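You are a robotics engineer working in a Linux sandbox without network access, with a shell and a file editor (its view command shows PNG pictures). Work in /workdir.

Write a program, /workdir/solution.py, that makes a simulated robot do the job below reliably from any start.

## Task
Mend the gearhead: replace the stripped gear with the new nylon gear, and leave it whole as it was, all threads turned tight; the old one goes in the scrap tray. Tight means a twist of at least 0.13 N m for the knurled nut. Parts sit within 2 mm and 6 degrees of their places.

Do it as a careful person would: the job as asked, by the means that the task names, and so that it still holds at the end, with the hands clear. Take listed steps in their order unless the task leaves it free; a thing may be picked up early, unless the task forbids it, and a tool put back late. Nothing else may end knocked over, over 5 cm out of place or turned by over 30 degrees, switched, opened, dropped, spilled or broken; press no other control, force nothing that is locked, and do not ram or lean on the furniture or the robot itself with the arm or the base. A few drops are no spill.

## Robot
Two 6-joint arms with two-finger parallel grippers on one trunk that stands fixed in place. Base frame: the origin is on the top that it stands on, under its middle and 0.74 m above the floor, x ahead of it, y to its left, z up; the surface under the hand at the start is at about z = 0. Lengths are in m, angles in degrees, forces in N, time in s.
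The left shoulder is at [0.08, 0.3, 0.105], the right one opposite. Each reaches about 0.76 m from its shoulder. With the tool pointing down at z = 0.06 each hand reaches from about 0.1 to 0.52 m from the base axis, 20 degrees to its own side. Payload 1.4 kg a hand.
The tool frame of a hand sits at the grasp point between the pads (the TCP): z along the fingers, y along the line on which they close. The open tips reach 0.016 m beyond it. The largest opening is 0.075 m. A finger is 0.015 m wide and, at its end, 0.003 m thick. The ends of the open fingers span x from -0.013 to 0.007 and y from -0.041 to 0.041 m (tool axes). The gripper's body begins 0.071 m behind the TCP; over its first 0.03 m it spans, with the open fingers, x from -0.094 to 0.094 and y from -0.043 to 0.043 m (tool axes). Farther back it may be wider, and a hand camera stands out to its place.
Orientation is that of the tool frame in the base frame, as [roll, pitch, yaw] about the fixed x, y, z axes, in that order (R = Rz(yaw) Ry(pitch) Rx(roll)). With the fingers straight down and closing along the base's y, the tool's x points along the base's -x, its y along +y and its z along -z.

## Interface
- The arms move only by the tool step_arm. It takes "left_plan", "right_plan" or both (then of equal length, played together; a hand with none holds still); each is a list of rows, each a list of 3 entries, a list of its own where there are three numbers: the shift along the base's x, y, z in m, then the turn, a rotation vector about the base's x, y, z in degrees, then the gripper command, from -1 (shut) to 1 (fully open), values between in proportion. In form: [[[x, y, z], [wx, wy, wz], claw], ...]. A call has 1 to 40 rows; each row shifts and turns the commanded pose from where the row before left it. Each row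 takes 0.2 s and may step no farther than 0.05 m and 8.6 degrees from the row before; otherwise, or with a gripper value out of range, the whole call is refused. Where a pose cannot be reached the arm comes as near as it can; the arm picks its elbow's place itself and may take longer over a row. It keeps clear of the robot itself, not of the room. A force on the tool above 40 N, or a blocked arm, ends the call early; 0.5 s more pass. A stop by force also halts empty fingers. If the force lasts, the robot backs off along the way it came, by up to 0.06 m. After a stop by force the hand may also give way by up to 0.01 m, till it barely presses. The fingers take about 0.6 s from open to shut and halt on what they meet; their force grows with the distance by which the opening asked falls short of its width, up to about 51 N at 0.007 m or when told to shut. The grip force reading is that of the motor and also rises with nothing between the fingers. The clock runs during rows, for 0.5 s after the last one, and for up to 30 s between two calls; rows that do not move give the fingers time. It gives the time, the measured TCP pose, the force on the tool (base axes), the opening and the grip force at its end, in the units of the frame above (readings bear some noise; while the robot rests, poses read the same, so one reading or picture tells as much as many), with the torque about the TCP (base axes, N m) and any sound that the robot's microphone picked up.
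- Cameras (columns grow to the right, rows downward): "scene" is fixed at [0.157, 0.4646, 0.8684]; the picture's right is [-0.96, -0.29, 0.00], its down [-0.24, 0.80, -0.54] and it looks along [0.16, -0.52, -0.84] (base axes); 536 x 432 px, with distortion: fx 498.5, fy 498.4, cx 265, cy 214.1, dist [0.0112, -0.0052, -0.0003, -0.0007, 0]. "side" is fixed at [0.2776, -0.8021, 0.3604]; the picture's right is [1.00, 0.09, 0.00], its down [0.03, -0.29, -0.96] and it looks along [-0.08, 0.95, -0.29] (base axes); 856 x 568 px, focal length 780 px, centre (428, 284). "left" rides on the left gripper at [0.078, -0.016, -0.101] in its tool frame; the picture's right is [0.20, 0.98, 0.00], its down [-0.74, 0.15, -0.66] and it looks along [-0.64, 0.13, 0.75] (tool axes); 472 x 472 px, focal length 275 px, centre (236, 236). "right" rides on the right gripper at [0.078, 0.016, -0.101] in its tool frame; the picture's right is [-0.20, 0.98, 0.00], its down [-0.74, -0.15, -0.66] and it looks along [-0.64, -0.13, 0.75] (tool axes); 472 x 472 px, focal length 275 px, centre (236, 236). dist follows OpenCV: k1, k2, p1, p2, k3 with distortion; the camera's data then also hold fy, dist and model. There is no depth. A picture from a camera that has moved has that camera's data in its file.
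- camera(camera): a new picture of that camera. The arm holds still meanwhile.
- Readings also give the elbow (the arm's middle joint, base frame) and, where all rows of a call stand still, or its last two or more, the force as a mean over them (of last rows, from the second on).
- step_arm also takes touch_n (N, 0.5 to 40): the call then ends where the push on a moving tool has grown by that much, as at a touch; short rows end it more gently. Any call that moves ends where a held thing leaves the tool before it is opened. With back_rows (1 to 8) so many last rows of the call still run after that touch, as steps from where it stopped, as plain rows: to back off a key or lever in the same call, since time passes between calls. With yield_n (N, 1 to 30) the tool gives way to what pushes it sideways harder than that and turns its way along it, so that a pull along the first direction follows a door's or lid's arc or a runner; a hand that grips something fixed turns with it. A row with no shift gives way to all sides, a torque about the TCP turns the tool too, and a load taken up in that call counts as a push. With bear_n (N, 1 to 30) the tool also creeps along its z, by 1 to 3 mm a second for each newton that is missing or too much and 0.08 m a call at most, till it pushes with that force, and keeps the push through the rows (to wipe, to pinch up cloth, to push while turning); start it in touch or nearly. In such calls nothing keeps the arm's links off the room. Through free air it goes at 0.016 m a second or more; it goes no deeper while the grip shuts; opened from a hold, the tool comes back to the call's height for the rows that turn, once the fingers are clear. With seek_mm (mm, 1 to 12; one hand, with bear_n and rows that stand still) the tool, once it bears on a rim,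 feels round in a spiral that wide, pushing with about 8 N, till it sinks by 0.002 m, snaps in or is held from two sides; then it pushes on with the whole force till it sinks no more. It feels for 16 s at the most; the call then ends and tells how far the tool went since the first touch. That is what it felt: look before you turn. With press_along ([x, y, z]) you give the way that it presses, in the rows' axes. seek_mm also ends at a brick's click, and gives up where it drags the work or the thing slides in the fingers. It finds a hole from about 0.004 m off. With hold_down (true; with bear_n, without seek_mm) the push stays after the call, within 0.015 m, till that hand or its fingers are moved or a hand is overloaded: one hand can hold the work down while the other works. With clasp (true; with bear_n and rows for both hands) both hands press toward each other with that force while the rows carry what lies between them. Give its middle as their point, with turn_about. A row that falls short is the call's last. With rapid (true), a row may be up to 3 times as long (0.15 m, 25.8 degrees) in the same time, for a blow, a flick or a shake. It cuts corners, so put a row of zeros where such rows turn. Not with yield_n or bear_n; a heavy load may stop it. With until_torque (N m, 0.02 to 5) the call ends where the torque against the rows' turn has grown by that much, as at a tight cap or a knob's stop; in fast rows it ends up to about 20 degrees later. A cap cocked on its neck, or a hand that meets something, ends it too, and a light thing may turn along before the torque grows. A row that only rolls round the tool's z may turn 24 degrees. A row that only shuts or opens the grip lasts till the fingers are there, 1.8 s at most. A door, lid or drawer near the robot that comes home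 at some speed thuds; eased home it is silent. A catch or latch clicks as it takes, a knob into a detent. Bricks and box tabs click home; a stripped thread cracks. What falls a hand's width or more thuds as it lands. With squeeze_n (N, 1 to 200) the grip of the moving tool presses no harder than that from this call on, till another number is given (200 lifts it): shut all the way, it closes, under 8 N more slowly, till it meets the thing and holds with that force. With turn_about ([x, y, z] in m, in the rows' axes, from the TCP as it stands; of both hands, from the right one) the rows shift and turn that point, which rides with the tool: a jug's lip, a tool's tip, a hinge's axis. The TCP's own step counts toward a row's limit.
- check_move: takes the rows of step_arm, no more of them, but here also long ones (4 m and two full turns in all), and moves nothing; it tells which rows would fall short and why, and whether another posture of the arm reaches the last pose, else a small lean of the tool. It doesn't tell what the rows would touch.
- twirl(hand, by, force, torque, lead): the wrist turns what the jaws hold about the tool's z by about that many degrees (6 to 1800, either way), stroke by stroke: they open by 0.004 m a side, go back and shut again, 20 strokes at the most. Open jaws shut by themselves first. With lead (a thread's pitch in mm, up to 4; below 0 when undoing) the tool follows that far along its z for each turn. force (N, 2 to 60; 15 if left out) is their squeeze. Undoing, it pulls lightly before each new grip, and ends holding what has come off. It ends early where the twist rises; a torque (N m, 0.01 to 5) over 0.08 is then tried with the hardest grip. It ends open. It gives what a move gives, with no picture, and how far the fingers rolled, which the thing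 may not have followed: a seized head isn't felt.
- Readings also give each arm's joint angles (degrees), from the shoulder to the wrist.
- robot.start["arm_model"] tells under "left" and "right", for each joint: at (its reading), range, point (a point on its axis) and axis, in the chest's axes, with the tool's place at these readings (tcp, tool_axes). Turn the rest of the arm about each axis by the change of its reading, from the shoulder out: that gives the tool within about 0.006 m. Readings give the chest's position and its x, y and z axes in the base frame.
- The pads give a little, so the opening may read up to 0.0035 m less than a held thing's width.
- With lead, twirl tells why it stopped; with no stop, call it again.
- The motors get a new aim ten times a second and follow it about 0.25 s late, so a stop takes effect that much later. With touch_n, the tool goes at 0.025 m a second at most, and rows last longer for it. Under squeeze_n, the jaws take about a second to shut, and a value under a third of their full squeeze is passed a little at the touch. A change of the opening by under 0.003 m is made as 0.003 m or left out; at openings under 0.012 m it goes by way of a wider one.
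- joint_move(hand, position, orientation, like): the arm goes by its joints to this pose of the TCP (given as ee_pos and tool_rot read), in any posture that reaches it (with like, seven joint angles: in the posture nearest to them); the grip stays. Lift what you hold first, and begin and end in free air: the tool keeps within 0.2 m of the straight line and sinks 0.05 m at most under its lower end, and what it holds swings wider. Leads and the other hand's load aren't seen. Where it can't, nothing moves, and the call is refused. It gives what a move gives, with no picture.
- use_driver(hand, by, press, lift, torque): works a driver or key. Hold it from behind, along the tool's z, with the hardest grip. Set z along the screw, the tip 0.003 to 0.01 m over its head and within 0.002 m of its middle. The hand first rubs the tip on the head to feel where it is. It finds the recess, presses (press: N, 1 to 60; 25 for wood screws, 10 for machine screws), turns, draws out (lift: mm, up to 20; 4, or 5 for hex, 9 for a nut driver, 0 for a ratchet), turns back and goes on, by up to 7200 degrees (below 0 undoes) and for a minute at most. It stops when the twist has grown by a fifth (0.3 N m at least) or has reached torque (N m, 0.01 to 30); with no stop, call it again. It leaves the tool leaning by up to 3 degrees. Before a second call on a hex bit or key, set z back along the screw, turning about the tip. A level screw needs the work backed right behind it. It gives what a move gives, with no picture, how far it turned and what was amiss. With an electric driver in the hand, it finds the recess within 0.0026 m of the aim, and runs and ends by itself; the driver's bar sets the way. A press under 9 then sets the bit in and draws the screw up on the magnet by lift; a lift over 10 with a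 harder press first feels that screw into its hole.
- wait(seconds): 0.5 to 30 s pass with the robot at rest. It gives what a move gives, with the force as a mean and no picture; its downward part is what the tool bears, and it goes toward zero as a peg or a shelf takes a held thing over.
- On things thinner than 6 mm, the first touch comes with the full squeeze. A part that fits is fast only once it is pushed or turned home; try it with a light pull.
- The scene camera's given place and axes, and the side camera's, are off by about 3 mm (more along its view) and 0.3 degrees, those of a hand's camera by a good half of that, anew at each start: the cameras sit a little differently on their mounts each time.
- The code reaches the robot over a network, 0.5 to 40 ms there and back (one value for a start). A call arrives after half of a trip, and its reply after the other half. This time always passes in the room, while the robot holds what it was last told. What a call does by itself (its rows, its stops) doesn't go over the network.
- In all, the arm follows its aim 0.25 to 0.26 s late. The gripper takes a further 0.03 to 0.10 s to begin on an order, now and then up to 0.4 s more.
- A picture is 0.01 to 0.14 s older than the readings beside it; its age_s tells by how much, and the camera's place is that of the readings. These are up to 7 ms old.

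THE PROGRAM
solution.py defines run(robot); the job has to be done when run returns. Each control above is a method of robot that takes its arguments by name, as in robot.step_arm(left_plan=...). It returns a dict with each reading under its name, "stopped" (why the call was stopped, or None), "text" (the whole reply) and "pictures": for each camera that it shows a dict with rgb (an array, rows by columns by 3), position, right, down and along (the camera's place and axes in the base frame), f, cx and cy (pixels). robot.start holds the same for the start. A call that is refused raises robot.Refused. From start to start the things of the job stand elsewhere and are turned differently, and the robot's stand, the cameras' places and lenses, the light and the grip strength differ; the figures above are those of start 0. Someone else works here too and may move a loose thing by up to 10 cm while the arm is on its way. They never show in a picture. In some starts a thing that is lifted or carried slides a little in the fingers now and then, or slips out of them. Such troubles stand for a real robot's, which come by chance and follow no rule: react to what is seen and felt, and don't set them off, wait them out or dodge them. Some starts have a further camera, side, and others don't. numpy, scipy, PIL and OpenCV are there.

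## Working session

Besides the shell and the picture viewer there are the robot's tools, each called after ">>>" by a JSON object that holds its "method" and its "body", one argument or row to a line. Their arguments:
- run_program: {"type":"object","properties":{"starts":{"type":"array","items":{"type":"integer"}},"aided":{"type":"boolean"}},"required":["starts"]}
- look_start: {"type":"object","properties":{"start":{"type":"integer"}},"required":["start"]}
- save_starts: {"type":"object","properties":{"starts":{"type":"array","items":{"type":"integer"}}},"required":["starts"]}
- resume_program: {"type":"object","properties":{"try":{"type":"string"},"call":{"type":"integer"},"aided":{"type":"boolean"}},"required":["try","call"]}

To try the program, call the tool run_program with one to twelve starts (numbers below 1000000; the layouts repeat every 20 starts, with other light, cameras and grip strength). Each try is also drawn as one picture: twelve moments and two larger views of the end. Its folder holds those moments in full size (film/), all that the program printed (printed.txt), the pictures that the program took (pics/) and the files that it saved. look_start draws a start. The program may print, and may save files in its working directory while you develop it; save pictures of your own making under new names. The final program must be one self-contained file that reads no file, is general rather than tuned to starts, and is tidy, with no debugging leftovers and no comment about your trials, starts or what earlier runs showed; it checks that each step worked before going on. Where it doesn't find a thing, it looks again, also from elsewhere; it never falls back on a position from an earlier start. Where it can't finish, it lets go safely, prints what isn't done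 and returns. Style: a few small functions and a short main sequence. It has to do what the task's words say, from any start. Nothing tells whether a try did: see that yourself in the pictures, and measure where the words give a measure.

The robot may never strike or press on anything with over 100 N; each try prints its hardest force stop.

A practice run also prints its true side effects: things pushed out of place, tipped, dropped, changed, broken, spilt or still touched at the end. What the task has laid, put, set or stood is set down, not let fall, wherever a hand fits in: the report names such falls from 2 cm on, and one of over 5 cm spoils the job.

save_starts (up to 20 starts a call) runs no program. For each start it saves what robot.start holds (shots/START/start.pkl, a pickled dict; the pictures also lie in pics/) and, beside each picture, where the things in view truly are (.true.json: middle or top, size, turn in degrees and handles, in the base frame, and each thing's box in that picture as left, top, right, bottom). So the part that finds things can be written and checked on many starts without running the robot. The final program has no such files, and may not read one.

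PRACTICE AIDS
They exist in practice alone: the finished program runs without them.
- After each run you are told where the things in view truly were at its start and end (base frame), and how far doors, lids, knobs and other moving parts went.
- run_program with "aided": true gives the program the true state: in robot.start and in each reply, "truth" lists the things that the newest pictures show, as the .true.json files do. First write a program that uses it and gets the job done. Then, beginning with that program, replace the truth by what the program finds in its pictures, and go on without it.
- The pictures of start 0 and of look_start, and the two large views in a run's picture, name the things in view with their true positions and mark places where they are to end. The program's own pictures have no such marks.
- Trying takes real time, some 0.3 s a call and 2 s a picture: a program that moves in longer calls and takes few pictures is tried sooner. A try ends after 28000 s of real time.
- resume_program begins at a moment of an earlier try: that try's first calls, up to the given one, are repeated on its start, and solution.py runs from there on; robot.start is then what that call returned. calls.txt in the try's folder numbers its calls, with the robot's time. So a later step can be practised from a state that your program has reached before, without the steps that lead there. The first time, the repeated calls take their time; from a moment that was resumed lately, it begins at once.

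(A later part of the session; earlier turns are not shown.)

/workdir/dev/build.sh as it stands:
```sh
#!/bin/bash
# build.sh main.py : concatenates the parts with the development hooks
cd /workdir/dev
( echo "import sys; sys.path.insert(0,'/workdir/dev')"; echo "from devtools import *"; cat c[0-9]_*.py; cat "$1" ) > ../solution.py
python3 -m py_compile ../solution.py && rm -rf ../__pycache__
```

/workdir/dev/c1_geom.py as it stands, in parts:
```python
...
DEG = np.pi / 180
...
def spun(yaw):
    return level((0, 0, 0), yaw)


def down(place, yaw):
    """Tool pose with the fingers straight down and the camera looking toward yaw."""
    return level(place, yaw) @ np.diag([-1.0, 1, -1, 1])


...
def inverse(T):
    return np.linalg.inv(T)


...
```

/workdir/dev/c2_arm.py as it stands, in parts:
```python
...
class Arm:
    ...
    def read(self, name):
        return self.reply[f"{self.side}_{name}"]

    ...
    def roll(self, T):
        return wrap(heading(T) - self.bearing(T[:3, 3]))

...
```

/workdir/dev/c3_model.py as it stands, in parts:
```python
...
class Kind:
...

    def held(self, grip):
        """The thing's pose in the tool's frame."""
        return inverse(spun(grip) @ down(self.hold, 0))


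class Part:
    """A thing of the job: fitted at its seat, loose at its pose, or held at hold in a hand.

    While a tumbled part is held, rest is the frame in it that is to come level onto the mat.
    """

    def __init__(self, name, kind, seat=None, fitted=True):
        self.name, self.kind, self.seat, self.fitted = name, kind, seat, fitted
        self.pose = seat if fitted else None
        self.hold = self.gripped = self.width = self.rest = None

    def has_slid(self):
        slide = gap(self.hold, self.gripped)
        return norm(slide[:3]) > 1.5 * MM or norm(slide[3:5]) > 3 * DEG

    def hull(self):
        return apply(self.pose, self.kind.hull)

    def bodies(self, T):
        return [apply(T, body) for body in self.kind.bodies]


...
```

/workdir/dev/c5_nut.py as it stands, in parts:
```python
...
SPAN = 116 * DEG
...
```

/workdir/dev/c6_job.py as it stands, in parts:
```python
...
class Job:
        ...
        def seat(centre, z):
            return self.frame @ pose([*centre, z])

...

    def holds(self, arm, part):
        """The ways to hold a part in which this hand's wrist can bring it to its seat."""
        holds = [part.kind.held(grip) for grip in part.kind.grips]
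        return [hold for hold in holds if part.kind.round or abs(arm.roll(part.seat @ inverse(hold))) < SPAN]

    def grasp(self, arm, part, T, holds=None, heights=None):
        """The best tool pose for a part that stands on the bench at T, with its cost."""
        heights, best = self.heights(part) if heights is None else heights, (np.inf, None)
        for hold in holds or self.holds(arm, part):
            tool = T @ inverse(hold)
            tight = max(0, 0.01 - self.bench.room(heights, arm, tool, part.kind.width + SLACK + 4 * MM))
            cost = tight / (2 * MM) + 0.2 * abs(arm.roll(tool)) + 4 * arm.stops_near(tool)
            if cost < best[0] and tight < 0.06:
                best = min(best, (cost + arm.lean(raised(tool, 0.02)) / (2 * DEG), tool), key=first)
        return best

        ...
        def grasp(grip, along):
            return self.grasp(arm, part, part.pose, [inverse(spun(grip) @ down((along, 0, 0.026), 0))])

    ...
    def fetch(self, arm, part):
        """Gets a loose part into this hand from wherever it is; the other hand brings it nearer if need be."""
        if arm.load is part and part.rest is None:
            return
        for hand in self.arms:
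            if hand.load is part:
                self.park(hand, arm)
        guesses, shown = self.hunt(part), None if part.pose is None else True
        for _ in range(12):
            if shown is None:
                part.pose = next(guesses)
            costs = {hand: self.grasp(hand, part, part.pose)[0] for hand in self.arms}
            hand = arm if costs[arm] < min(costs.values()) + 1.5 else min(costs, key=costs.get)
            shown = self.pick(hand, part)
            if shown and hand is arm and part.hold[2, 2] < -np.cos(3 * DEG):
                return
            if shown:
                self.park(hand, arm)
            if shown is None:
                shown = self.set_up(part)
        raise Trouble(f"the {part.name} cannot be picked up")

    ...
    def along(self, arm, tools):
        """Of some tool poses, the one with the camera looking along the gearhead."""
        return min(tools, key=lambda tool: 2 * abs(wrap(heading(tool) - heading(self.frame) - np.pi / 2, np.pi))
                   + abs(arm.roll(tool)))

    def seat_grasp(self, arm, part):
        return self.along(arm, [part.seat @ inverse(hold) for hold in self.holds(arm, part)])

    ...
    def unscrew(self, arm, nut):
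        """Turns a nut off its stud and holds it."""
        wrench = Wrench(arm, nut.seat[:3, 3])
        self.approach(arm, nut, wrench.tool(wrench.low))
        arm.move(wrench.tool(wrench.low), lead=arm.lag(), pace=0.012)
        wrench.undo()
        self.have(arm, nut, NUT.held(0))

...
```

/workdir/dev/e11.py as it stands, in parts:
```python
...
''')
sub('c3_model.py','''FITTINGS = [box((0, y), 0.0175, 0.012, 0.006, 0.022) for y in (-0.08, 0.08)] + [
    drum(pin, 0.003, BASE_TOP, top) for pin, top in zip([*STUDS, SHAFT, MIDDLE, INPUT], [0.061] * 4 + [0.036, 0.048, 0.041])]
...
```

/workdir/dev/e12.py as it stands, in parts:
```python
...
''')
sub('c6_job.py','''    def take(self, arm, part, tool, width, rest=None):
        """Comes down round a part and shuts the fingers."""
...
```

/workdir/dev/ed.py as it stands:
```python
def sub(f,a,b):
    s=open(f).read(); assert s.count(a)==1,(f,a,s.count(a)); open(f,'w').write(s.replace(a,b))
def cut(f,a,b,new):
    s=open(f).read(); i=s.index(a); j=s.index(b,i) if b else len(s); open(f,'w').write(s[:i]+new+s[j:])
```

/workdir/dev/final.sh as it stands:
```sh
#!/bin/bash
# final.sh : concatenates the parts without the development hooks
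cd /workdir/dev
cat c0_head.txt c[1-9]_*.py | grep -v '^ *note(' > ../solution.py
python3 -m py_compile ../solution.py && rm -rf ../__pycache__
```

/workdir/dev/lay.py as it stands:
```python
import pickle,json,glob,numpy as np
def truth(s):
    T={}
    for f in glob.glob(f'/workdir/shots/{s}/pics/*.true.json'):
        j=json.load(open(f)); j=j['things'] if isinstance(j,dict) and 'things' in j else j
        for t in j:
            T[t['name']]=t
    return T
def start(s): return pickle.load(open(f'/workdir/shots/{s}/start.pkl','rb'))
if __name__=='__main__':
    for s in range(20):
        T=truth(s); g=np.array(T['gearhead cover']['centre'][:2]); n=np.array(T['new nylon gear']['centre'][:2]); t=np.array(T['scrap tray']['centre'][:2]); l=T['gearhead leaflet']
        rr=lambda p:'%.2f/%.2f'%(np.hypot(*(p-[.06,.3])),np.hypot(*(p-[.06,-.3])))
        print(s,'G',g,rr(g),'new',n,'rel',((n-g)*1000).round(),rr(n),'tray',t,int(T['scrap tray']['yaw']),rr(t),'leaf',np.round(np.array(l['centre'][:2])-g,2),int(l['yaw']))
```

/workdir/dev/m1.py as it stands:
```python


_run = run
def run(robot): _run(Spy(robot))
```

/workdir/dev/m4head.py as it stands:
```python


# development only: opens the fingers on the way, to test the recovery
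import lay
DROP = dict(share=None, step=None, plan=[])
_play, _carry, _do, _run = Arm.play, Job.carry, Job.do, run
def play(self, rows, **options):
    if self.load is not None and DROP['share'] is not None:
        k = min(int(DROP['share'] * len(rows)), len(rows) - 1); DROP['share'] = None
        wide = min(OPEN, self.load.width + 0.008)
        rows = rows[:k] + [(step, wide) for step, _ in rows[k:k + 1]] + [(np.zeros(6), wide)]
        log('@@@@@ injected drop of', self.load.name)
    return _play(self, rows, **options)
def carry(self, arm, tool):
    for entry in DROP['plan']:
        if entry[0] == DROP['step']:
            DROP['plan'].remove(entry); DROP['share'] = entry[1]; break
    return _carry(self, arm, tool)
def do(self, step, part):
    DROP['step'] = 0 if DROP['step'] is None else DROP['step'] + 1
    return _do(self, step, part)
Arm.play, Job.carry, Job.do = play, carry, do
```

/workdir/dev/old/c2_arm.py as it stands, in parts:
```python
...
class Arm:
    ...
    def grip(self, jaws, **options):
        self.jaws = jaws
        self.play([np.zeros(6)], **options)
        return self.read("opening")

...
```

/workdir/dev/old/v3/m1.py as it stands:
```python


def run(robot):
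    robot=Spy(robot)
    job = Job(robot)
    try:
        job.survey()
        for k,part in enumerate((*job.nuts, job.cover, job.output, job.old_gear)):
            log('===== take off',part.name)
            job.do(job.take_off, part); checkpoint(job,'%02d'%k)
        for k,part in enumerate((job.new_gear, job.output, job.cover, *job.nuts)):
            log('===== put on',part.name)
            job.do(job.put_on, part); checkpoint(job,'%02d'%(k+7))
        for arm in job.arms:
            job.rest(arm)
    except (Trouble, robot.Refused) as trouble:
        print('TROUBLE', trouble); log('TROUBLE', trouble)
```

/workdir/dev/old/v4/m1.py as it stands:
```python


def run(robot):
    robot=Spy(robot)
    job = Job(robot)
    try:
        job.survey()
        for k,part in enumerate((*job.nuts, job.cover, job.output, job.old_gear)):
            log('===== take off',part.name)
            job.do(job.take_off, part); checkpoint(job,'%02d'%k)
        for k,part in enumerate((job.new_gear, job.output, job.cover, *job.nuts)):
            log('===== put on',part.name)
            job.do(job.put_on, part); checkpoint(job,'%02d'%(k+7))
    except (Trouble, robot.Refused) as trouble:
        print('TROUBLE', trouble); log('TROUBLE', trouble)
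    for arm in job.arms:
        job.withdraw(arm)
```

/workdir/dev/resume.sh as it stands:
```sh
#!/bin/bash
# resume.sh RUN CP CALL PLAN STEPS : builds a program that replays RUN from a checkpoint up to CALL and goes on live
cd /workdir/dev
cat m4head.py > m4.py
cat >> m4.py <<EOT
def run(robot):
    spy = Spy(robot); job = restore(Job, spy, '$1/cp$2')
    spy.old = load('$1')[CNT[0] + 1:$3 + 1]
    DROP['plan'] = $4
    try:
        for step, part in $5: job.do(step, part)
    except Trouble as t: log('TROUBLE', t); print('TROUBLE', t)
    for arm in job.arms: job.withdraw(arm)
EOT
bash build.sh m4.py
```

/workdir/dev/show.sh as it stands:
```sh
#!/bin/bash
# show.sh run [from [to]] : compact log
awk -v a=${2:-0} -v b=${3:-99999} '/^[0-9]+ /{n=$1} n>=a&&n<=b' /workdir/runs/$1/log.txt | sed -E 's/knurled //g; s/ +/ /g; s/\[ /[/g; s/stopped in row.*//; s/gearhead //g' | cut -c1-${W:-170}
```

```bash
cd /workdir/dev; python3 - <<'E'
from ed import *
f='c6_job.py'
cut(f,'    def holds(self, arm, part):','    def grasp(self','''    def suits(self, arm, part, hold):
        """Whether this hand's wrist can bring a part that it holds this way to its seat."""
        return part.kind.round or abs(arm.roll(part.seat @ inverse(hold))) < SPAN

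''')
sub(f,'for hold in holds or self.holds(arm, part):','for hold in holds or part.kind.holds():')
sub(f,'''            if cost < best[0] and tight < 0.06:''','''            cost += 3 * (holds is None and not self.suits(arm, part, hold))
            if cost < best[0] and tight < 0.06:''')
sub(f,'''        return self.along(arm, [part.seat @ inverse(hold) for hold in self.holds(arm, part)])''',
'''        return self.along(arm, [part.seat @ inverse(hold) for hold in part.kind.holds() if self.suits(arm, part, hold)])''')
sub(f,'''            if shown and hand is arm and part.hold[2, 2] < -np.cos(3 * DEG):''','''            if shown and hand is arm and part.hold[2, 2] < -np.cos(3 * DEG) and self.suits(arm, part, part.hold):''')
sub(f,'NUT.held(0)','NUT.holds()[0]')
cut('c3_model.py','    def held(self, grip):','class Part:','''    def holds(self):
        """The thing's poses in the tool's frame, one for each grip."""
        return [inverse(spun(grip) @ down(self.hold, 0)) for grip in self.grips]


''')
E
grep -n "held(" c*.py; cd /workdir; bash dev/resume.sh 031_start164 04 284 "[(0, .4)]" "[(job.take_off, job.cover), (job.put_on, job.cover)]"; cat dev/same.py | head -30
```

```text
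c5_nut.py:16:        self.arm, self.place, self.hold = arm, np.array(place), NUT.held(0)
c5_nut.py:30:        self.hold = NUT.held(0)
"""replays a recorded run through the current build and reports the first call that differs"""
import sys,os; sys.path.insert(0,'/workdir/dev')
import numpy as np,devtools
os.makedirs('/tmp/same',exist_ok=True); os.chdir('/tmp/same')
class End(BaseException): pass
run=sys.argv[1]; tr=devtools.load(run)
ns={}; exec(compile(open('/workdir/solution.py').read(),'sol','exec'),ns); ns['note']=lambda *a:None; ns['Spy']=lambda r:r; ns['log']=lambda *a:None
def flat(kw): return np.array([v for k in sorted(kw) if k.endswith('plan') for r in kw[k] for v in [*r[0],*np.radians(r[1]),r[2]]])
class R:
    class Refused(Exception): pass
    n=0; start=tr[0][2]; worst=0
    def __getattr__(s,name):
        def f(**kw):
            R.n+=1
            if R.n>=len(tr): raise End('trace ended')
            n,kw0,r=tr[R.n]; a,b=flat(kw),flat(kw0)
            if n!=name or a.shape!=b.shape or sorted(kw)!=sorted(kw0): raise End('differs in kind')
            if len(a): R.worst=max(R.worst,abs(a-b).max())
            if R.worst>2e-3: raise End('differs')
            return r
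        return f
try: ns['run'](R()); print(run,'ran to its end',R.n,'of',len(tr)-1,'worst',R.worst)
except End as e: print(run,e,'at',R.n,'of',len(tr)-1,'worst',R.worst)
```

```bash
cd /workdir/dev; cat c5_nut.py | head -45; python3 - <<'E'
from ed import *
s=open('c5_nut.py').read().replace('NUT.held(0)','NUT.holds()[0]'); open('c5_nut.py','w').write(s)
E
cd /workdir; bash dev/build.sh m1.py; time python3 dev/same.py 024_start203; bash dev/resume.sh 031_start164 04 284 "[(0, .4)]" "[(job.take_off, job.cover), (job.put_on, job.cover)]"
```

```text
# ---------------------------------------------------------------- the nuts

SPAN = 116 * DEG
LEAD = 1 * MM / (2 * np.pi)
THREAD = 2060 * DEG
# The wrist winds up by one degree for about 0.1 N m.
SNUG, FIRM, TIGHT = np.array([0.7, 1.5, 2.1]) * DEG


class Wrench:
    """A hand that turns a nut, which stands at place, stroke by stroke."""

    def __init__(self, arm, place):
        self.arm, self.place, self.hold = arm, np.array(place), NUT.held(0)
        self.low, self.high = (sign * next((span for span in SPAN - np.arange(0, 60, 4) * DEG
                                            if arm.lean(self.tool(sign * span)) < 10 * DEG), 0) for sign in (-1, 1))
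        self.roll, self.lead, self.turned = 0.0, np.zeros(6), 0.0

    def tool(self, roll):
        return level(self.place, self.arm.bearing(self.place) + roll) @ inverse(self.hold)

    def arc(self, roll):
        start, self.roll = self.roll, roll
        return [self.tool(angle) for angle in np.linspace(start, roll, int(abs(roll - start) / (22 * DEG)) + 2)[1:]]

    def regrip(self, roll):
        """Opens the fingers and rolls back round the nut."""
        self.hold = NUT.held(0)
        self.arm.swing(NUT.width + SLACK, *self.arc(roll), lead=self.lead)
        self.lead[:3] += 0.6 * self.arm.miss(self.tool(roll))[:3]

    def turn(self, roll):
        """Turns the nut with the hardest grip. Gives the angle by which the wrist is wound up."""
        by = roll - self.roll
        self.place[2] += LEAD * by
        self.turned += abs(by)
        self.arm.swing(*[0.0][:int(self.arm.jaws > 0)], *self.arc(roll), lead=self.lead)
        note("turn", (self.turned / DEG, self.arm.lag()[5] / DEG, self.arm.miss(self.tool(roll))[:3] * 1000, self.lead[:3] * 1000))
        if not self.arm.holds(NUT.width):
            raise Mishap("the fingers have come off a nut")
        return self.arm.lag()[5] * np.sign(by)

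    def undo(self):Traceback (most recent call last):
  File "/workdir/dev/same.py", line 6, in <module>
    run=sys.argv[1]; tr=devtools.load(run)
                        ~~~~~~~~~~~~~^^^^^
  File "/workdir/dev/devtools.py", line 6, in load
    with open('/workdir/runs/%s/trace.pkl'%run,'rb') as f:
         ~~~~^^^^^^^^^^^^^^^^^^^^^^^^^^^^^^^^^^^^^^^
FileNotFoundError: [Errno 2] No such file or directory: '/workdir/runs/024_start203/trace.pkl'

real	0m0.311s
user	0m0.237s
sys	0m0.064s
```

```bash
cd /workdir; ls -d runs/*/trace.pkl | sed 's/runs\///; s/\/trace.pkl//' | tr '\n' ' '; df -h /workdir | tail -1; tail -12 solution.py
```

```text
005_start7 006_start7 007_start7 008_start7 009_start7 010_start16 010_start2 010_start6 010_start7 011_start16 012_start16 013_start20 013_start24 013_start26 013_start35 014_start35 014_start41 014_start44 014_start45 014_start47 014_start50 014_start57 014_start58 018_start108 018_start110 018_start112 018_start115 018_start118 018_start119 018_start124 018_start127 018_start129 018_start131 018_start146 018_start57 019_start0 019_start1 019_start12 019_start13 019_start16 019_start19 019_start2 019_start3 019_start4 019_start8 021_start100 021_start101 021_start102 021_start103 021_start104 021_start105 021_start106 021_start107 021_start108 021_start109 021_start111 021_start129 022_start106 022_start111 022_start113 022_start114 022_start116 022_start117 022_start120 022_start121 022_start122 022_start123 022_start125 022_start126 023_start130 023_start132 023_start133 023_start134 023_start135 023_start136 023_start137 023_start138 023_start139 023_start140 023_start141 023_start142 027_start143 027_start144 027_start145 027_start147 027_start148 027_start149 027_start150 027_start151 027_start152 027_start153 027_start154 027_start155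 028_start155 029_start147 031_start156 031_start157 031_start158 031_start159 031_start160 031_start161 031_start162 031_start163 031_start164 031_start165 031_start166 031_start167 032_start164 033_start164 034_start164 /dev/vda        252G   22G   60G  27% /
def do(self, step, part):
    DROP['step'] = 0 if DROP['step'] is None else DROP['step'] + 1
    return _do(self, step, part)
Arm.play, Job.carry, Job.do = play, carry, do
def run(robot):
    spy = Spy(robot); job = restore(Job, spy, '031_start164/cp04')
    spy.old = load('031_start164')[CNT[0] + 1:284 + 1]
    DROP['plan'] = [(0, .4)]
    try:
        for step, part in [(job.take_off, job.cover), (job.put_on, job.cover)]: job.do(step, part)
    except Trouble as t: log('TROUBLE', t); print('TROUBLE', t)
    for arm in job.arms: job.withdraw(arm)
```

>>> {"method": "resume_program", "body": {
  "try": "031_start164",
  "call": 284,
  "aided": true
}}

```text
start 164: the program ran to its end; ended at 540 s after 87 calls; force stops 0; side effects: none; picture: runs/035_start164/film.png
truly, at the start (base frame, m): gearhead cover middle [0.27, 0.02, 0.041], turned -90.0 degrees; new nylon gear middle [0.093, 0.002, 0.008], turned 99.0 degrees; output gear middle [0.27, -0.01, 0.051], turned -90.0 degrees; knurled nut middle [0.25, 0.079, 0.06], turned -90.0 degrees; knurled nut middle [0.29, 0.079, 0.06], turned -90.0 degrees; knurled nut middle [0.25, -0.039, 0.06], turned -90.0 degrees; knurled nut middle [0.289, -0.039, 0.06], turned -90.0 degrees; scrap top [0.38, 0.342, 0.004], turned -61.0 degrees; scrap tray middle [0.38, 0.342, 0.018], turned -61.0 degrees; parts tray middle [0.34, -0.31, 0.01], turned -90.0 degrees; taped stock carton middle [0.645, -0.43, 0.055], turned -94.0 degrees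; gearhead leaflet middle [0.573, -0.016, 0.133], turned -79.0 degrees
truly, at the end (base frame, m): gearhead cover middle [0.27, 0.02, 0.041], turned -90.0 degrees; brass gear middle [0.27, 0.049, 0.031], turned -90.0 degrees; new nylon gear middle [0.093, 0.002, 0.008], turned 99.0 degrees; output gear middle [0.27, -0.01, 0.051], turned -90.0 degrees; knurled nut middle [0.231, 0.165, 0.007], turned 115.0 degrees; knurled nut middle [0.19, 0.126, 0.007], turned 38.0 degrees; knurled nut middle [0.222, -0.123, 0.007], turned 44.0 degrees; knurled nut middle [0.189, -0.083, 0.007], turned 123.0 degrees; stripped gear middle [0.27, 0.021, 0.039], turned -90.0 degrees; scrap top [0.38, 0.342, 0.004], turned -61.0 degrees; parts tray middle [0.34, -0.31, 0.01], turned -90.0 degrees; scrap tray middle [0.38, 0.342, 0.018], turned -61.0 degrees; taped stock carton middle [0.645, -0.43, 0.055], turned -94.0 degrees; gearhead leaflet middle [0.573, -0.016, 0.133], turned -79.0 degrees
The cover has slipped from the fingers; trying again
```

View /workdir/runs/035_start164/film.png

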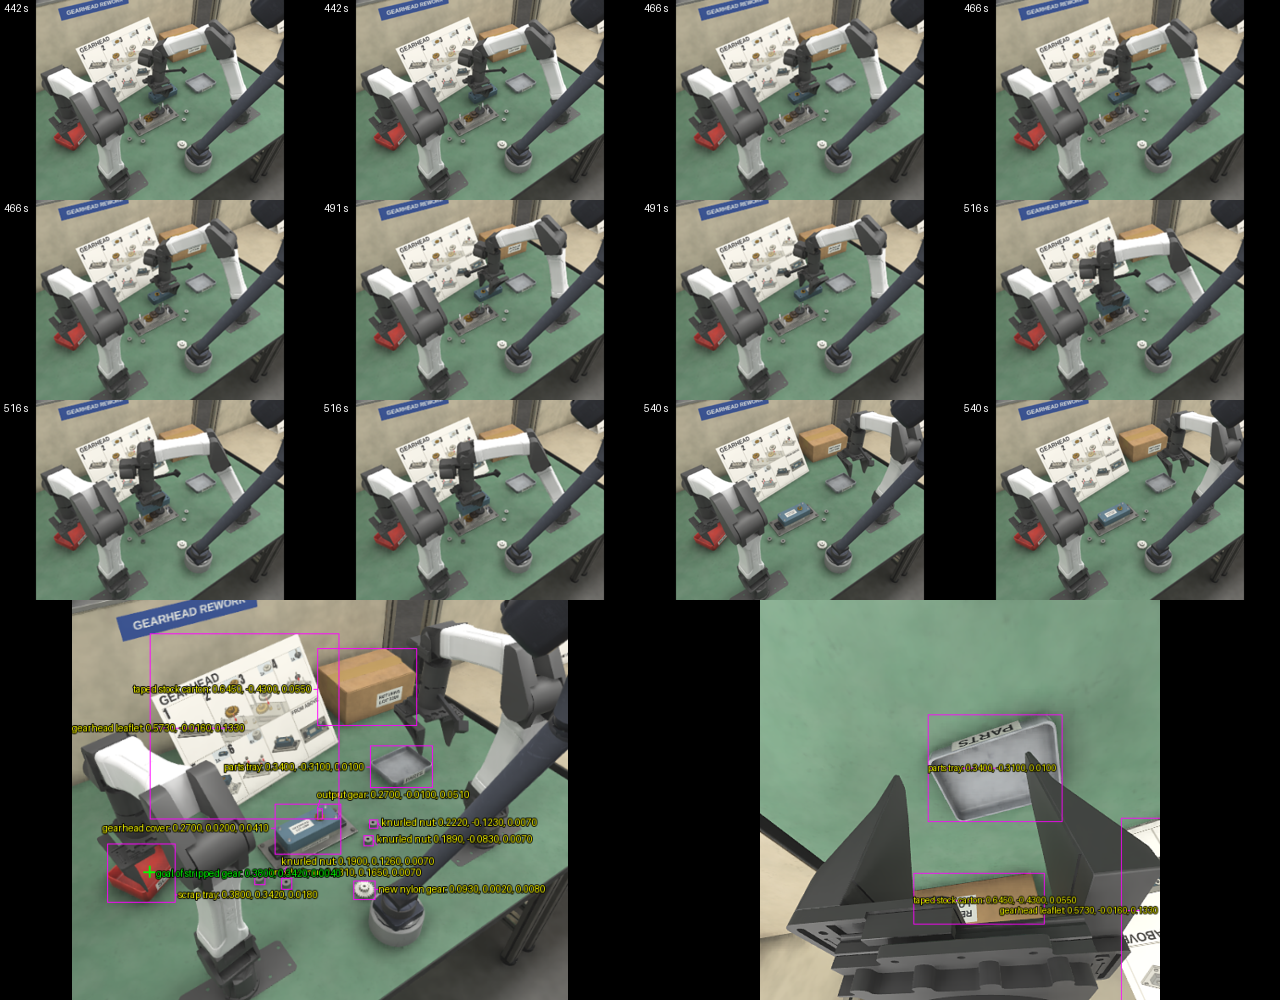

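```bash
cd /workdir; bash dev/show.sh 035_start164 284 420 | grep "truth\|=====\|MISHAP\|hollow\|turn over\|# cover\|spot" | cut -c1-150 | awk '!/truth/ || NR%3==0' | head -60; bash dev/build.sh m1.py; for r in 023_start130 023_start141; do python3 dev/same.py $r; done
```

```text
 # turn over 0.18 0.23
 truth: cover [374, -95, 18] t1 y90
 # cover share 0.84 n 133 [-0.7 0.9 0.2 -0.1 -0.2 -1.5] [379.696 -100.326 0.201] 179.9123472207103
 # cover share 0.88 n 139 [1. -0.1 0.3 0.6 0.1 -0. ] [379.667 -99.88 0.299] 179.99853347202085
 # spot [380. -136. -0.] 0 525
 truth: cover [374, -130, 22] t1 y90
 truth: cover [374, -130, 17] t0 y90
 # cover share 0.86 n 136 [0. -0.3 0.3 -0.3 0.3 -1.2] [380.173 -135.576 0.343] 179.93142303836618
 # cover share 0.84 n 133 [0.4 0.7 0.5 -0.9 0.2 -0.7] [380.292 -135.751 0.474] 179.96164496023573
 truth: cover [375, -100, 42] t1 y-91
 # spot [380. -104. 0.] 0 525
 truth: cover [373, -98, 23] t0 y-90
 truth: cover [374, -97, 18] t1 y-90
 truth: cover [374, -97, 17] t0 y-90
===== put on cover
 # cover share 0.86 n 136 [-0.6 0.8 0.2 -0.2 -0.3 3.5] [380.059 -102.211 0.244] 0.19811865583227203
 # cover share 0.91 n 144 [-0.4 0.5 0.6 1. -0.2 2.5] [380.196 -102.746 0.58 ] 0.142064563284824
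 truth: cover [269, 17, 79] t2 y-90
 truth: cover [270, 20, 77] t0 y-90
 truth: cover [270, 20, 74] t0 y-90
 truth: cover [270, 20, 66] t0 y-90
 truth: cover [270, 19, 54] t0 y-90
 truth: cover [269, 20, 47] t0 y-90
 truth: cover [270, 20, 41] t0 y-90
023_start130 differs in kind at 261 of 907 worst 0.0013314097645584048
023_start141 ran to its end 725 of 725 worst 0
```

```bash
cd /workdir; grep -n "checkpoint\|injected\|MISHAP\|TROUBLE\|=====" runs/031_start159/log.txt | cut -c1-120 | tail -14; grep -n -B3 -A3 "injected drop of cover" runs/031_start159/log.txt | cut -c1-160; echo; grep -n "checkpoint\|injected\|MISHAP\|TROUBLE\|=====" runs/027_start144/log.txt | cut -c1-120 | tail -8;  grep -n -B3 -A3 "injected drop of cover" runs/027_start144/log.txt | cut -c1-160
```

```text
569:  # MISHAP the output gear has slipped from the fingers
783:=== checkpoint 06 after call 360
784:===== take off stripped gear
878:=== checkpoint 07 after call 406
879:===== put on new gear
985:=== checkpoint 08 after call 456
986:===== put on output gear
1079:=== checkpoint 09 after call 499
1080:===== put on cover
1103:@@@@@ injected drop of cover
1106:  # MISHAP the cover has slipped from the fingers
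1725:  # MISHAP the cover has slipped from the fingers
2164:  # MISHAP the cover has slipped from the fingers
2928:  # TROUBLE the cover cannot be picked up
1100-509 camera right
1101-  # hold share 0.98 n 122 [-0.9 -0.1 -0.3 -1.7 -0.5  2.5] [-17.285  -0.135  26.231] [0.032 0.14 ]
1102-  # carry [ 59.32  59.32 105.29 105.29 120.77 120.77 120.77 120.76 120.75]
1103:@@@@@ injected drop of cover
1104-510 step r n10 d[-85.6 149.1  95.3] w[ 1.2  0.2 -0. ] g65.7  -> t641/1566 [ 330.7 -113.2  118.6] F [-0.5, -0.1, 0.1] Mz 0.02 o65.7 gf0 
1105-     truth: gearhead cover [443, -114, 19] t176 y-72 | new nylon gear [320, -79, 39] t0 y-105 | output gear [320, -110, 51] t0 y-96
1106-  # MISHAP the cover has slipped from the fingers

270:===== take off nut
380:=== checkpoint 03 after call 177
381:===== take off nut
488:=== checkpoint 04 after call 228
489:===== take off cover
508:@@@@@ injected drop of cover
511:  # MISHAP the cover has slipped from the fingers
1294:  # TROUBLE the cover cannot be picked up
505-238 step r n10 d[ 0.5 -0.2 45. ] w[ 0.  0. -0.] g0.0  -> t388/926 [273.1  -6.2  89.5] F [-0.4, -1.0, -2.5] Mz 0.03 o57.8 gf51 
506-     truth: gearhead cover [271, 21, 76] t1 y-90
507-  # carry [123.07 123.07 122.89 122.72 122.54 106.86  71.02  60.51]
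508:@@@@@ injected drop of cover
509-239 step r n7 d[ 70.1 -82.1   8.3] w[0.2 0.7 0.1] g65.8  -> t390/930 [344.  -87.4 103.9] F [0.3, 1.9, 0.1] Mz 0.0 o65.8 gf0 
510-     truth: gearhead cover [440, -31, 17] t177 y-75
511-  # MISHAP the cover has slipped from the fingers
```

```bash
cd /workdir; bash dev/resume.sh 031_start159 09 510 "[(0, .8)]" "[(job.put_on, job.cover)]"
```

```text
(no output)
```

>>> {"method": "resume_program", "body": {
  "try": "031_start159",
  "call": 510,
  "aided": true
}}

```text
start 159: the program ran to its end; ended at 789 s after 153 calls; force stops 0; side effects: none; picture: runs/036_start159/film.png
truly, at the start (base frame, m): gearhead cover middle [0.32, -0.08, 0.041], turned -90.0 degrees; new nylon gear middle [0.232, -0.135, 0.008], turned -122.0 degrees; output gear middle [0.32, -0.11, 0.051], turned -90.0 degrees; knurled nut middle [0.3, -0.021, 0.06], turned -90.0 degrees; knurled nut middle [0.34, -0.021, 0.06], turned -90.0 degrees; knurled nut middle [0.3, -0.139, 0.06], turned -90.0 degrees; knurled nut middle [0.339, -0.139, 0.06], turned -90.0 degrees; scrap top [0.372, 0.208, 0.004], turned -115.0 degrees; scrap tray middle [0.372, 0.208, 0.018], turned -115.0 degrees; parts tray middle [0.39, -0.41, 0.01], turned -90.0 degrees; gearhead leaflet middle [0.616, -0.069, 0.133], turned -105.0 degrees; taped stock carton middle [0.695, -0.53, 0.055], turned -94.0 degrees
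truly, at the end (base frame, m): gearhead cover middle [0.32, -0.08, 0.041], turned -90.0 degrees; new nylon gear middle [0.32, -0.079, 0.039], turned -105.0 degrees; output gear middle [0.32, -0.11, 0.051], turned -96.0 degrees; knurled nut middle [0.294, -0.263, 0.007], turned 28.0 degrees; knurled nut middle [0.347, -0.26, 0.007], turned 55.0 degrees; knurled nut middle [0.263, -0.22, 0.007], turned 7.0 degrees; knurled nut middle [0.319, -0.221, 0.007], turned 63.0 degrees; scrap top [0.372, 0.208, 0.004], turned -115.0 degrees; parts tray middle [0.39, -0.41, 0.01], turned -90.0 degrees; scrap tray middle [0.372, 0.208, 0.018], turned -115.0 degrees; gearhead leaflet middle [0.616, -0.069, 0.133], turned -105.0 degrees
The cover has slipped from the fingers; trying again
```

```bash
cd /workdir; bash dev/show.sh 036_start159 510 700 | grep "truth\|=====\|MISHAP\|hollow\|turn over\|# cover\|spot\|LIES\|pinch" | cut -c1-120 | awk '!/truth/ || NR%3==0' | head -60;  bash dev/resume.sh 027_start144 04 239 "[(0, .6)]" "[(job.take_off, job.cover), (job.put_on, job.cover)]"
```

```text
 # MISHAP the cover has slipped from the fingers
 truth: cover [442, -112, 16] t177 y-71
 # cover share 0.29 n 40 [0. -1.1 -0.1 0.1 -0. 2.1] [316.774 -85.196 23.912] -2.0966186561487374
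 # cover share 0.25 n 33 [0.4 0.1 -0. -0.1 0.1 -5.9] [317.158 -84.008 26.973] -0.554875512039833
 # cover share 0.25 n 33 [0.8 -0.3 -0. -0.1 0.1 -5.7] [317.571 -84.437 29.959] -0.5429764969250406
 # cover share 0.44 n 60 [0.1 -0.2 0.1 0.4 -0.7 -10.4] [441.74 -115.795 0.111] -158.59396868894316
 # LIES cover score 0.72 [441. -117. 0.] tilt 0 views 5
 # pinch 0.45 [441.4 -116.49 27.02] [0. -0.01 -1. ] 0.06 0.0
 # cover share 0.45 n 71 [0.4 -1.2 0. 0.3 0. -0.6] [438.212 -114.48 0.017] 17.965157663415454
 # cover share 0.44 n 69 [0.2 1.2 0.1 -0.2 -0. -15.9] [439.106 -114.303 0.101] 19.088714769051133
 truth: brass gear [320, -51, 31] t0 y-90
 # LIES cover score 1.08 [440. -116. 3.] tilt 2 views 5
 # pinch 0.58 [439.31 -115.16 29.78] [0.03 -0.02 -1. ] 0.06 0.0
 # hollow 22.0 26 1.0
 truth: brass gear [320, -51, 31] t0 y-90
 # spot [212. -136. -0.] 0 525
 truth: cover [214, -134, 17] t178 y-90
 # turn over 0.12 0.18
 truth: brass gear [320, -51, 31] t0 y-90 | stripped gear [368, 206, 12] t0 y-55
 # cover share 0.94 n 149 [0.5 -0.3 -0.3 -0.1 0.3 -0.7] [209.309 -133.81 -0.254] 179.95916537677377
 # cover share 0.96 n 152 [-0.6 -0.4 -0.2 -0.1 0.2 -2.1] [209.195 -133.746 -0.215] 179.87933118704441
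 # spot [412. -256. -0.] 0 525
 truth: cover [414, -251, 18] t1 y90
 truth: cover [415, -251, 17] t0 y90
 # cover share 0.85 n 135 [-0.1 -1.5 0.5 0.1 0.3 -3.7] [411.826 -255.251 0.5 ] 179.78691066206142
 # cover share 0.93 n 147 [-0.6 0.8 0.6 -1.4 0.1 -6.9] [411.658 -255.405 0.641] 179.6026417931426
 truth: cover [321, -84, 103] t1 y-90
 truth: cover [319, -79, 80] t0 y-90
 truth: cover [320, -80, 79] t0 y-90
 truth: cover [322, -81, 76] t0 y-90
 truth: cover [321, -80, 80] t0 y-90
 truth: cover [320, -82, 77] t0 y-90
 truth: cover [321, -80, 79] t0 y-90
 truth: cover [319, -80, 79] t0 y-90
 truth: cover [319, -80, 76] t1 y-90
 truth: cover [320, -80, 69] t0 y-90
 truth: cover [320, -80, 63] t0 y-90
 truth: cover [320, -80, 53] t0 y-90
 truth: cover [320, -80, 44] t1 y-90
 truth: cover [320, -80, 41] t0 y-90
```

>>> {"method": "resume_program", "body": {
  "try": "027_start144",
  "call": 239,
  "aided": true
}}

```text
start 144: the program ran to its end; ended at 529 s after 134 calls; force stops 0; side effects: none; picture: runs/037_start144/film.png
truly, at the start (base frame, m): gearhead cover middle [0.27, 0.02, 0.041], turned -90.0 degrees; new nylon gear middle [0.093, 0.002, 0.008], turned 99.0 degrees; output gear middle [0.27, -0.01, 0.051], turned -90.0 degrees; knurled nut middle [0.25, 0.079, 0.06], turned -90.0 degrees; knurled nut middle [0.29, 0.079, 0.06], turned -90.0 degrees; knurled nut middle [0.25, -0.039, 0.06], turned -90.0 degrees; knurled nut middle [0.289, -0.039, 0.06], turned -90.0 degrees; scrap top [0.38, 0.342, 0.004], turned -61.0 degrees; scrap tray middle [0.38, 0.342, 0.018], turned -61.0 degrees; parts tray middle [0.34, -0.31, 0.01], turned -90.0 degrees; taped stock carton middle [0.645, -0.43, 0.055], turned -94.0 degrees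; gearhead leaflet middle [0.573, -0.016, 0.133], turned -79.0 degrees
truly, at the end (base frame, m): gearhead cover middle [0.27, 0.02, 0.041], turned -90.0 degrees; new nylon gear middle [0.093, 0.002, 0.008], turned 99.0 degrees; output gear middle [0.27, -0.01, 0.051], turned -90.0 degrees; knurled nut middle [0.244, 0.165, 0.007], turned 116.0 degrees; knurled nut middle [0.188, 0.117, 0.007], turned 31.0 degrees; knurled nut middle [0.222, -0.123, 0.007], turned 41.0 degrees; knurled nut middle [0.189, -0.083, 0.007], turned 123.0 degrees; scrap top [0.38, 0.342, 0.004], turned -61.0 degrees; parts tray middle [0.34, -0.31, 0.01], turned -90.0 degrees; scrap tray middle [0.38, 0.342, 0.018], turned -61.0 degrees; taped stock carton middle [0.645, -0.43, 0.055], turned -94.0 degrees; gearhead leaflet middle [0.573, -0.016, 0.133], turned -79.0 degrees
The cover has slipped from the fingers; trying again
```

```bash
cd /workdir; mkdir -p dev/old/v10; cp dev/c*_*.py dev/c0_head.txt dev/old/v10/; bash dev/final.sh; cp solution.py dev/old/v10/solution_final.py; python3 dev/unused.py; awk 'length>120{print FILENAME": "FNR": "length}' solution.py; wc -l solution.py; grep -n "note(\|truth\|open(\|pickle\|devtools" solution.py; head -30 solution.py; time python3 dev/fake.py 2>&1 | tail -25
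```

```text
attrs never read {}
def unused run
longest line 120 0
longest defs [(26, 'search'), (26, 'locate'), (25, 'gearhead_shape'), (23, 'scrap'), (21, 'set_up'), (21, 'fetch'), (20, '__init__'), (18, 'tighten')]
1709 solution.py
"""Mends the gearhead: takes it apart, scraps the stripped gear, fits the new one and closes it again.

The fixed cameras find the things. The hands' cameras measure each grasp and each seat against the
gearhead's own edges, which also tells how far the soft arms lie from their readings.
"""
import itertools

import cv2
import numpy as np
from scipy.spatial.transform import Rotation

MM = 0.001
DEG = np.pi / 180


class Trouble(Exception):
    """A step that did not work out."""


class Mishap(Trouble):
    """A step that went wrong in such a way that it may be tried again."""


# ---------------------------------------------------------------- poses

def turn(vector):
    return cv2.Rodrigues(np.array(vector, float))[0]


def pose(place=(0, 0, 0), axes=None):
0 sim 746 pics 65 lean 5 cpu 13.7 nut:r0 nut:r0 nut:r0 nut:r0 cov:r0 out:r0 str:r0 str:l0 >new:r0 >out:r0 >cov:r0 >nut:r0 >nut:r0 >nut:r0 >nut:r0
1 sim 754 pics 64 lean 8 cpu 15.3 nut:r0 nut:r0 nut:r0 nut:r0 cov:r0 out:r0 str:r0 str:l0 >new:r0 >out:r0 >cov:r0 >nut:r0 >nut:r0 >nut:r0 >nut:r0
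2 sim 761 pics 65 lean 5 cpu 13.7 nut:l0 nut:l0 nut:r0 nut:r0 cov:r0 out:r0 str:r0 str:l0 >new:r0 >out:r0 >cov:r0 >nut:l0 >nut:l0 >nut:r0 >nut:r0
3 sim 767 pics 65 lean 5 cpu 17.5 nut:r0 nut:r0 nut:r0 nut:r0 cov:r0 out:r0 str:r0 str:l0 >new:r0 >out:r0 >cov:r0 >nut:r0 >nut:r0 >nut:r0 >nut:r4
4 sim 751 pics 65 lean 1 cpu 11.0 nut:r0 nut:r0 nut:l0 nut:l0 cov:r0 out:r0 str:r0 str:l0 >new:r0 >out:r0 >cov:r0 >nut:r0 >nut:r0 >nut:l0 >nut:l0
5 sim 747 pics 64 lean 5 cpu 14.5 nut:r0 nut:r0 nut:r0 nut:r0 cov:r0 out:r0 str:r0 str:l0 >new:r0 >out:r0 >cov:r0 >nut:r0 >nut:r0 >nut:r0 >nut:r0
6 sim 761 pics 65 lean 5 cpu 15.5 nut:r0 nut:r0 nut:r0 nut:r0 cov:r0 out:r0 str:r0 str:l0 >new:r0 >out:r0 >cov:r0 >nut:r3 >nut:r0 >nut:r0 >nut:r0
7 HUNT scrap tray sim 750 pics 65 lean 5 cpu 13.3 nut:r0 nut:r0 nut:r0 nut:r0 cov:r0 out:r0 str:r0 str:l0 >new:r0 >out:r0 >cov:r0 >nut:r0 >nut:r0 >nut:r0 >nut:r0
8 sim 744 pics 65 lean 5 cpu 13.1 nut:r0 nut:r0 nut:r0 nut:r0 cov:r0 out:r0 str:r0 str:l0 >new:r0 >out:r0 >cov:r0 >nut:r0 >nut:r0 >nut:r0 >nut:r0
9 sim 744 pics 65 lean 5 cpu 14.0 nut:r0 nut:r0 nut:r0 nut:r0 cov:r0 out:r0 str:r0 str:l0 >new:r0 >out:r0 >cov:r0 >nut:r0 >nut:r0 >nut:r0 >nut:r0
10 sim 756 pics 65 lean 0 cpu 12.2 nut:r0 nut:r0 nut:l0 nut:l0 cov:r0 out:r0 str:r0 str:l0 >new:r0 >out:r0 >cov:r0 >nut:r0 >nut:r0 >nut:l0 >nut:l0
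11 sim 760 pics 65 lean 5 cpu 15.5 nut:r0 nut:r0 nut:r0 nut:r0 cov:r0 out:r0 str:r0 str:l0 >new:r0 >out:r0 >cov:r0 >nut:r4 >nut:r0 >nut:r0 >nut:r0
12 sim 757 pics 65 lean 5 cpu 12.4 nut:r0 nut:r0 nut:l0 nut:l0 cov:r0 out:r0 str:r0 str:l0 >new:r0 >out:r0 >cov:r0 >nut:r0 >nut:r0 >nut:l0 >nut:l0
13 sim 756 pics 65 lean 5 cpu 15.4 nut:r0 nut:r0 nut:r0 nut:r0 cov:r0 out:r0 str:r0 str:l0 >new:r0 >out:r0 >cov:r0 >nut:r0 >nut:r0 >nut:r0 >nut:r0
14 sim 737 pics 65 lean 5 cpu 14.7 nut:r0 nut:r0 nut:r0 nut:r0 cov:r0 out:r0 str:r0 str:l0 >new:r0 >out:r0 >cov:r0 >nut:r0 >nut:r0 >nut:r0 >nut:r0
15 sim 751 pics 64 lean 11 cpu 13.1 nut:r0 nut:r0 nut:l0 nut:l0 cov:r0 out:r0 str:r0 str:l0 >new:r0 >out:r0 >cov:r0 >nut:r0 >nut:r0 >nut:l0 >nut:l0
16 sim 751 pics 65 lean 5 cpu 16.1 nut:r0 nut:r0 nut:r0 nut:r0 cov:r0 out:r0 str:r0 str:l0 >new:r0 >out:r0 >cov:r0 >nut:r0 >nut:r0 >nut:r0 >nut:r0
17 sim 749 pics 65 lean 5 cpu 15.4 nut:r0 nut:r0 nut:r0 nut:r0 cov:r0 out:r0 str:r0 str:l0 >new:r0 >out:r0 >cov:r0 >nut:r0 >nut:r0 >nut:r0 >nut:r0
18 sim 764 pics 65 lean 3 cpu 13.0 nut:l0 nut:l0 nut:r0 nut:r0 cov:r0 out:r0 str:r0 str:l0 >new:r0 >out:r0 >cov:r0 >nut:l0 >nut:l0 >nut:r0 >nut:r0
19 sim 738 pics 65 lean 5 cpu 11.5 nut:r0 nut:r0 nut:r0 nut:r0 cov:r0 out:r0 str:r0 str:l0 >new:r0 >out:r0 >cov:r0 >nut:r0 >nut:r0 >nut:r0 >nut:r0
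real	4m42.442s
user	4m31.870s
sys	0m10.558s
```

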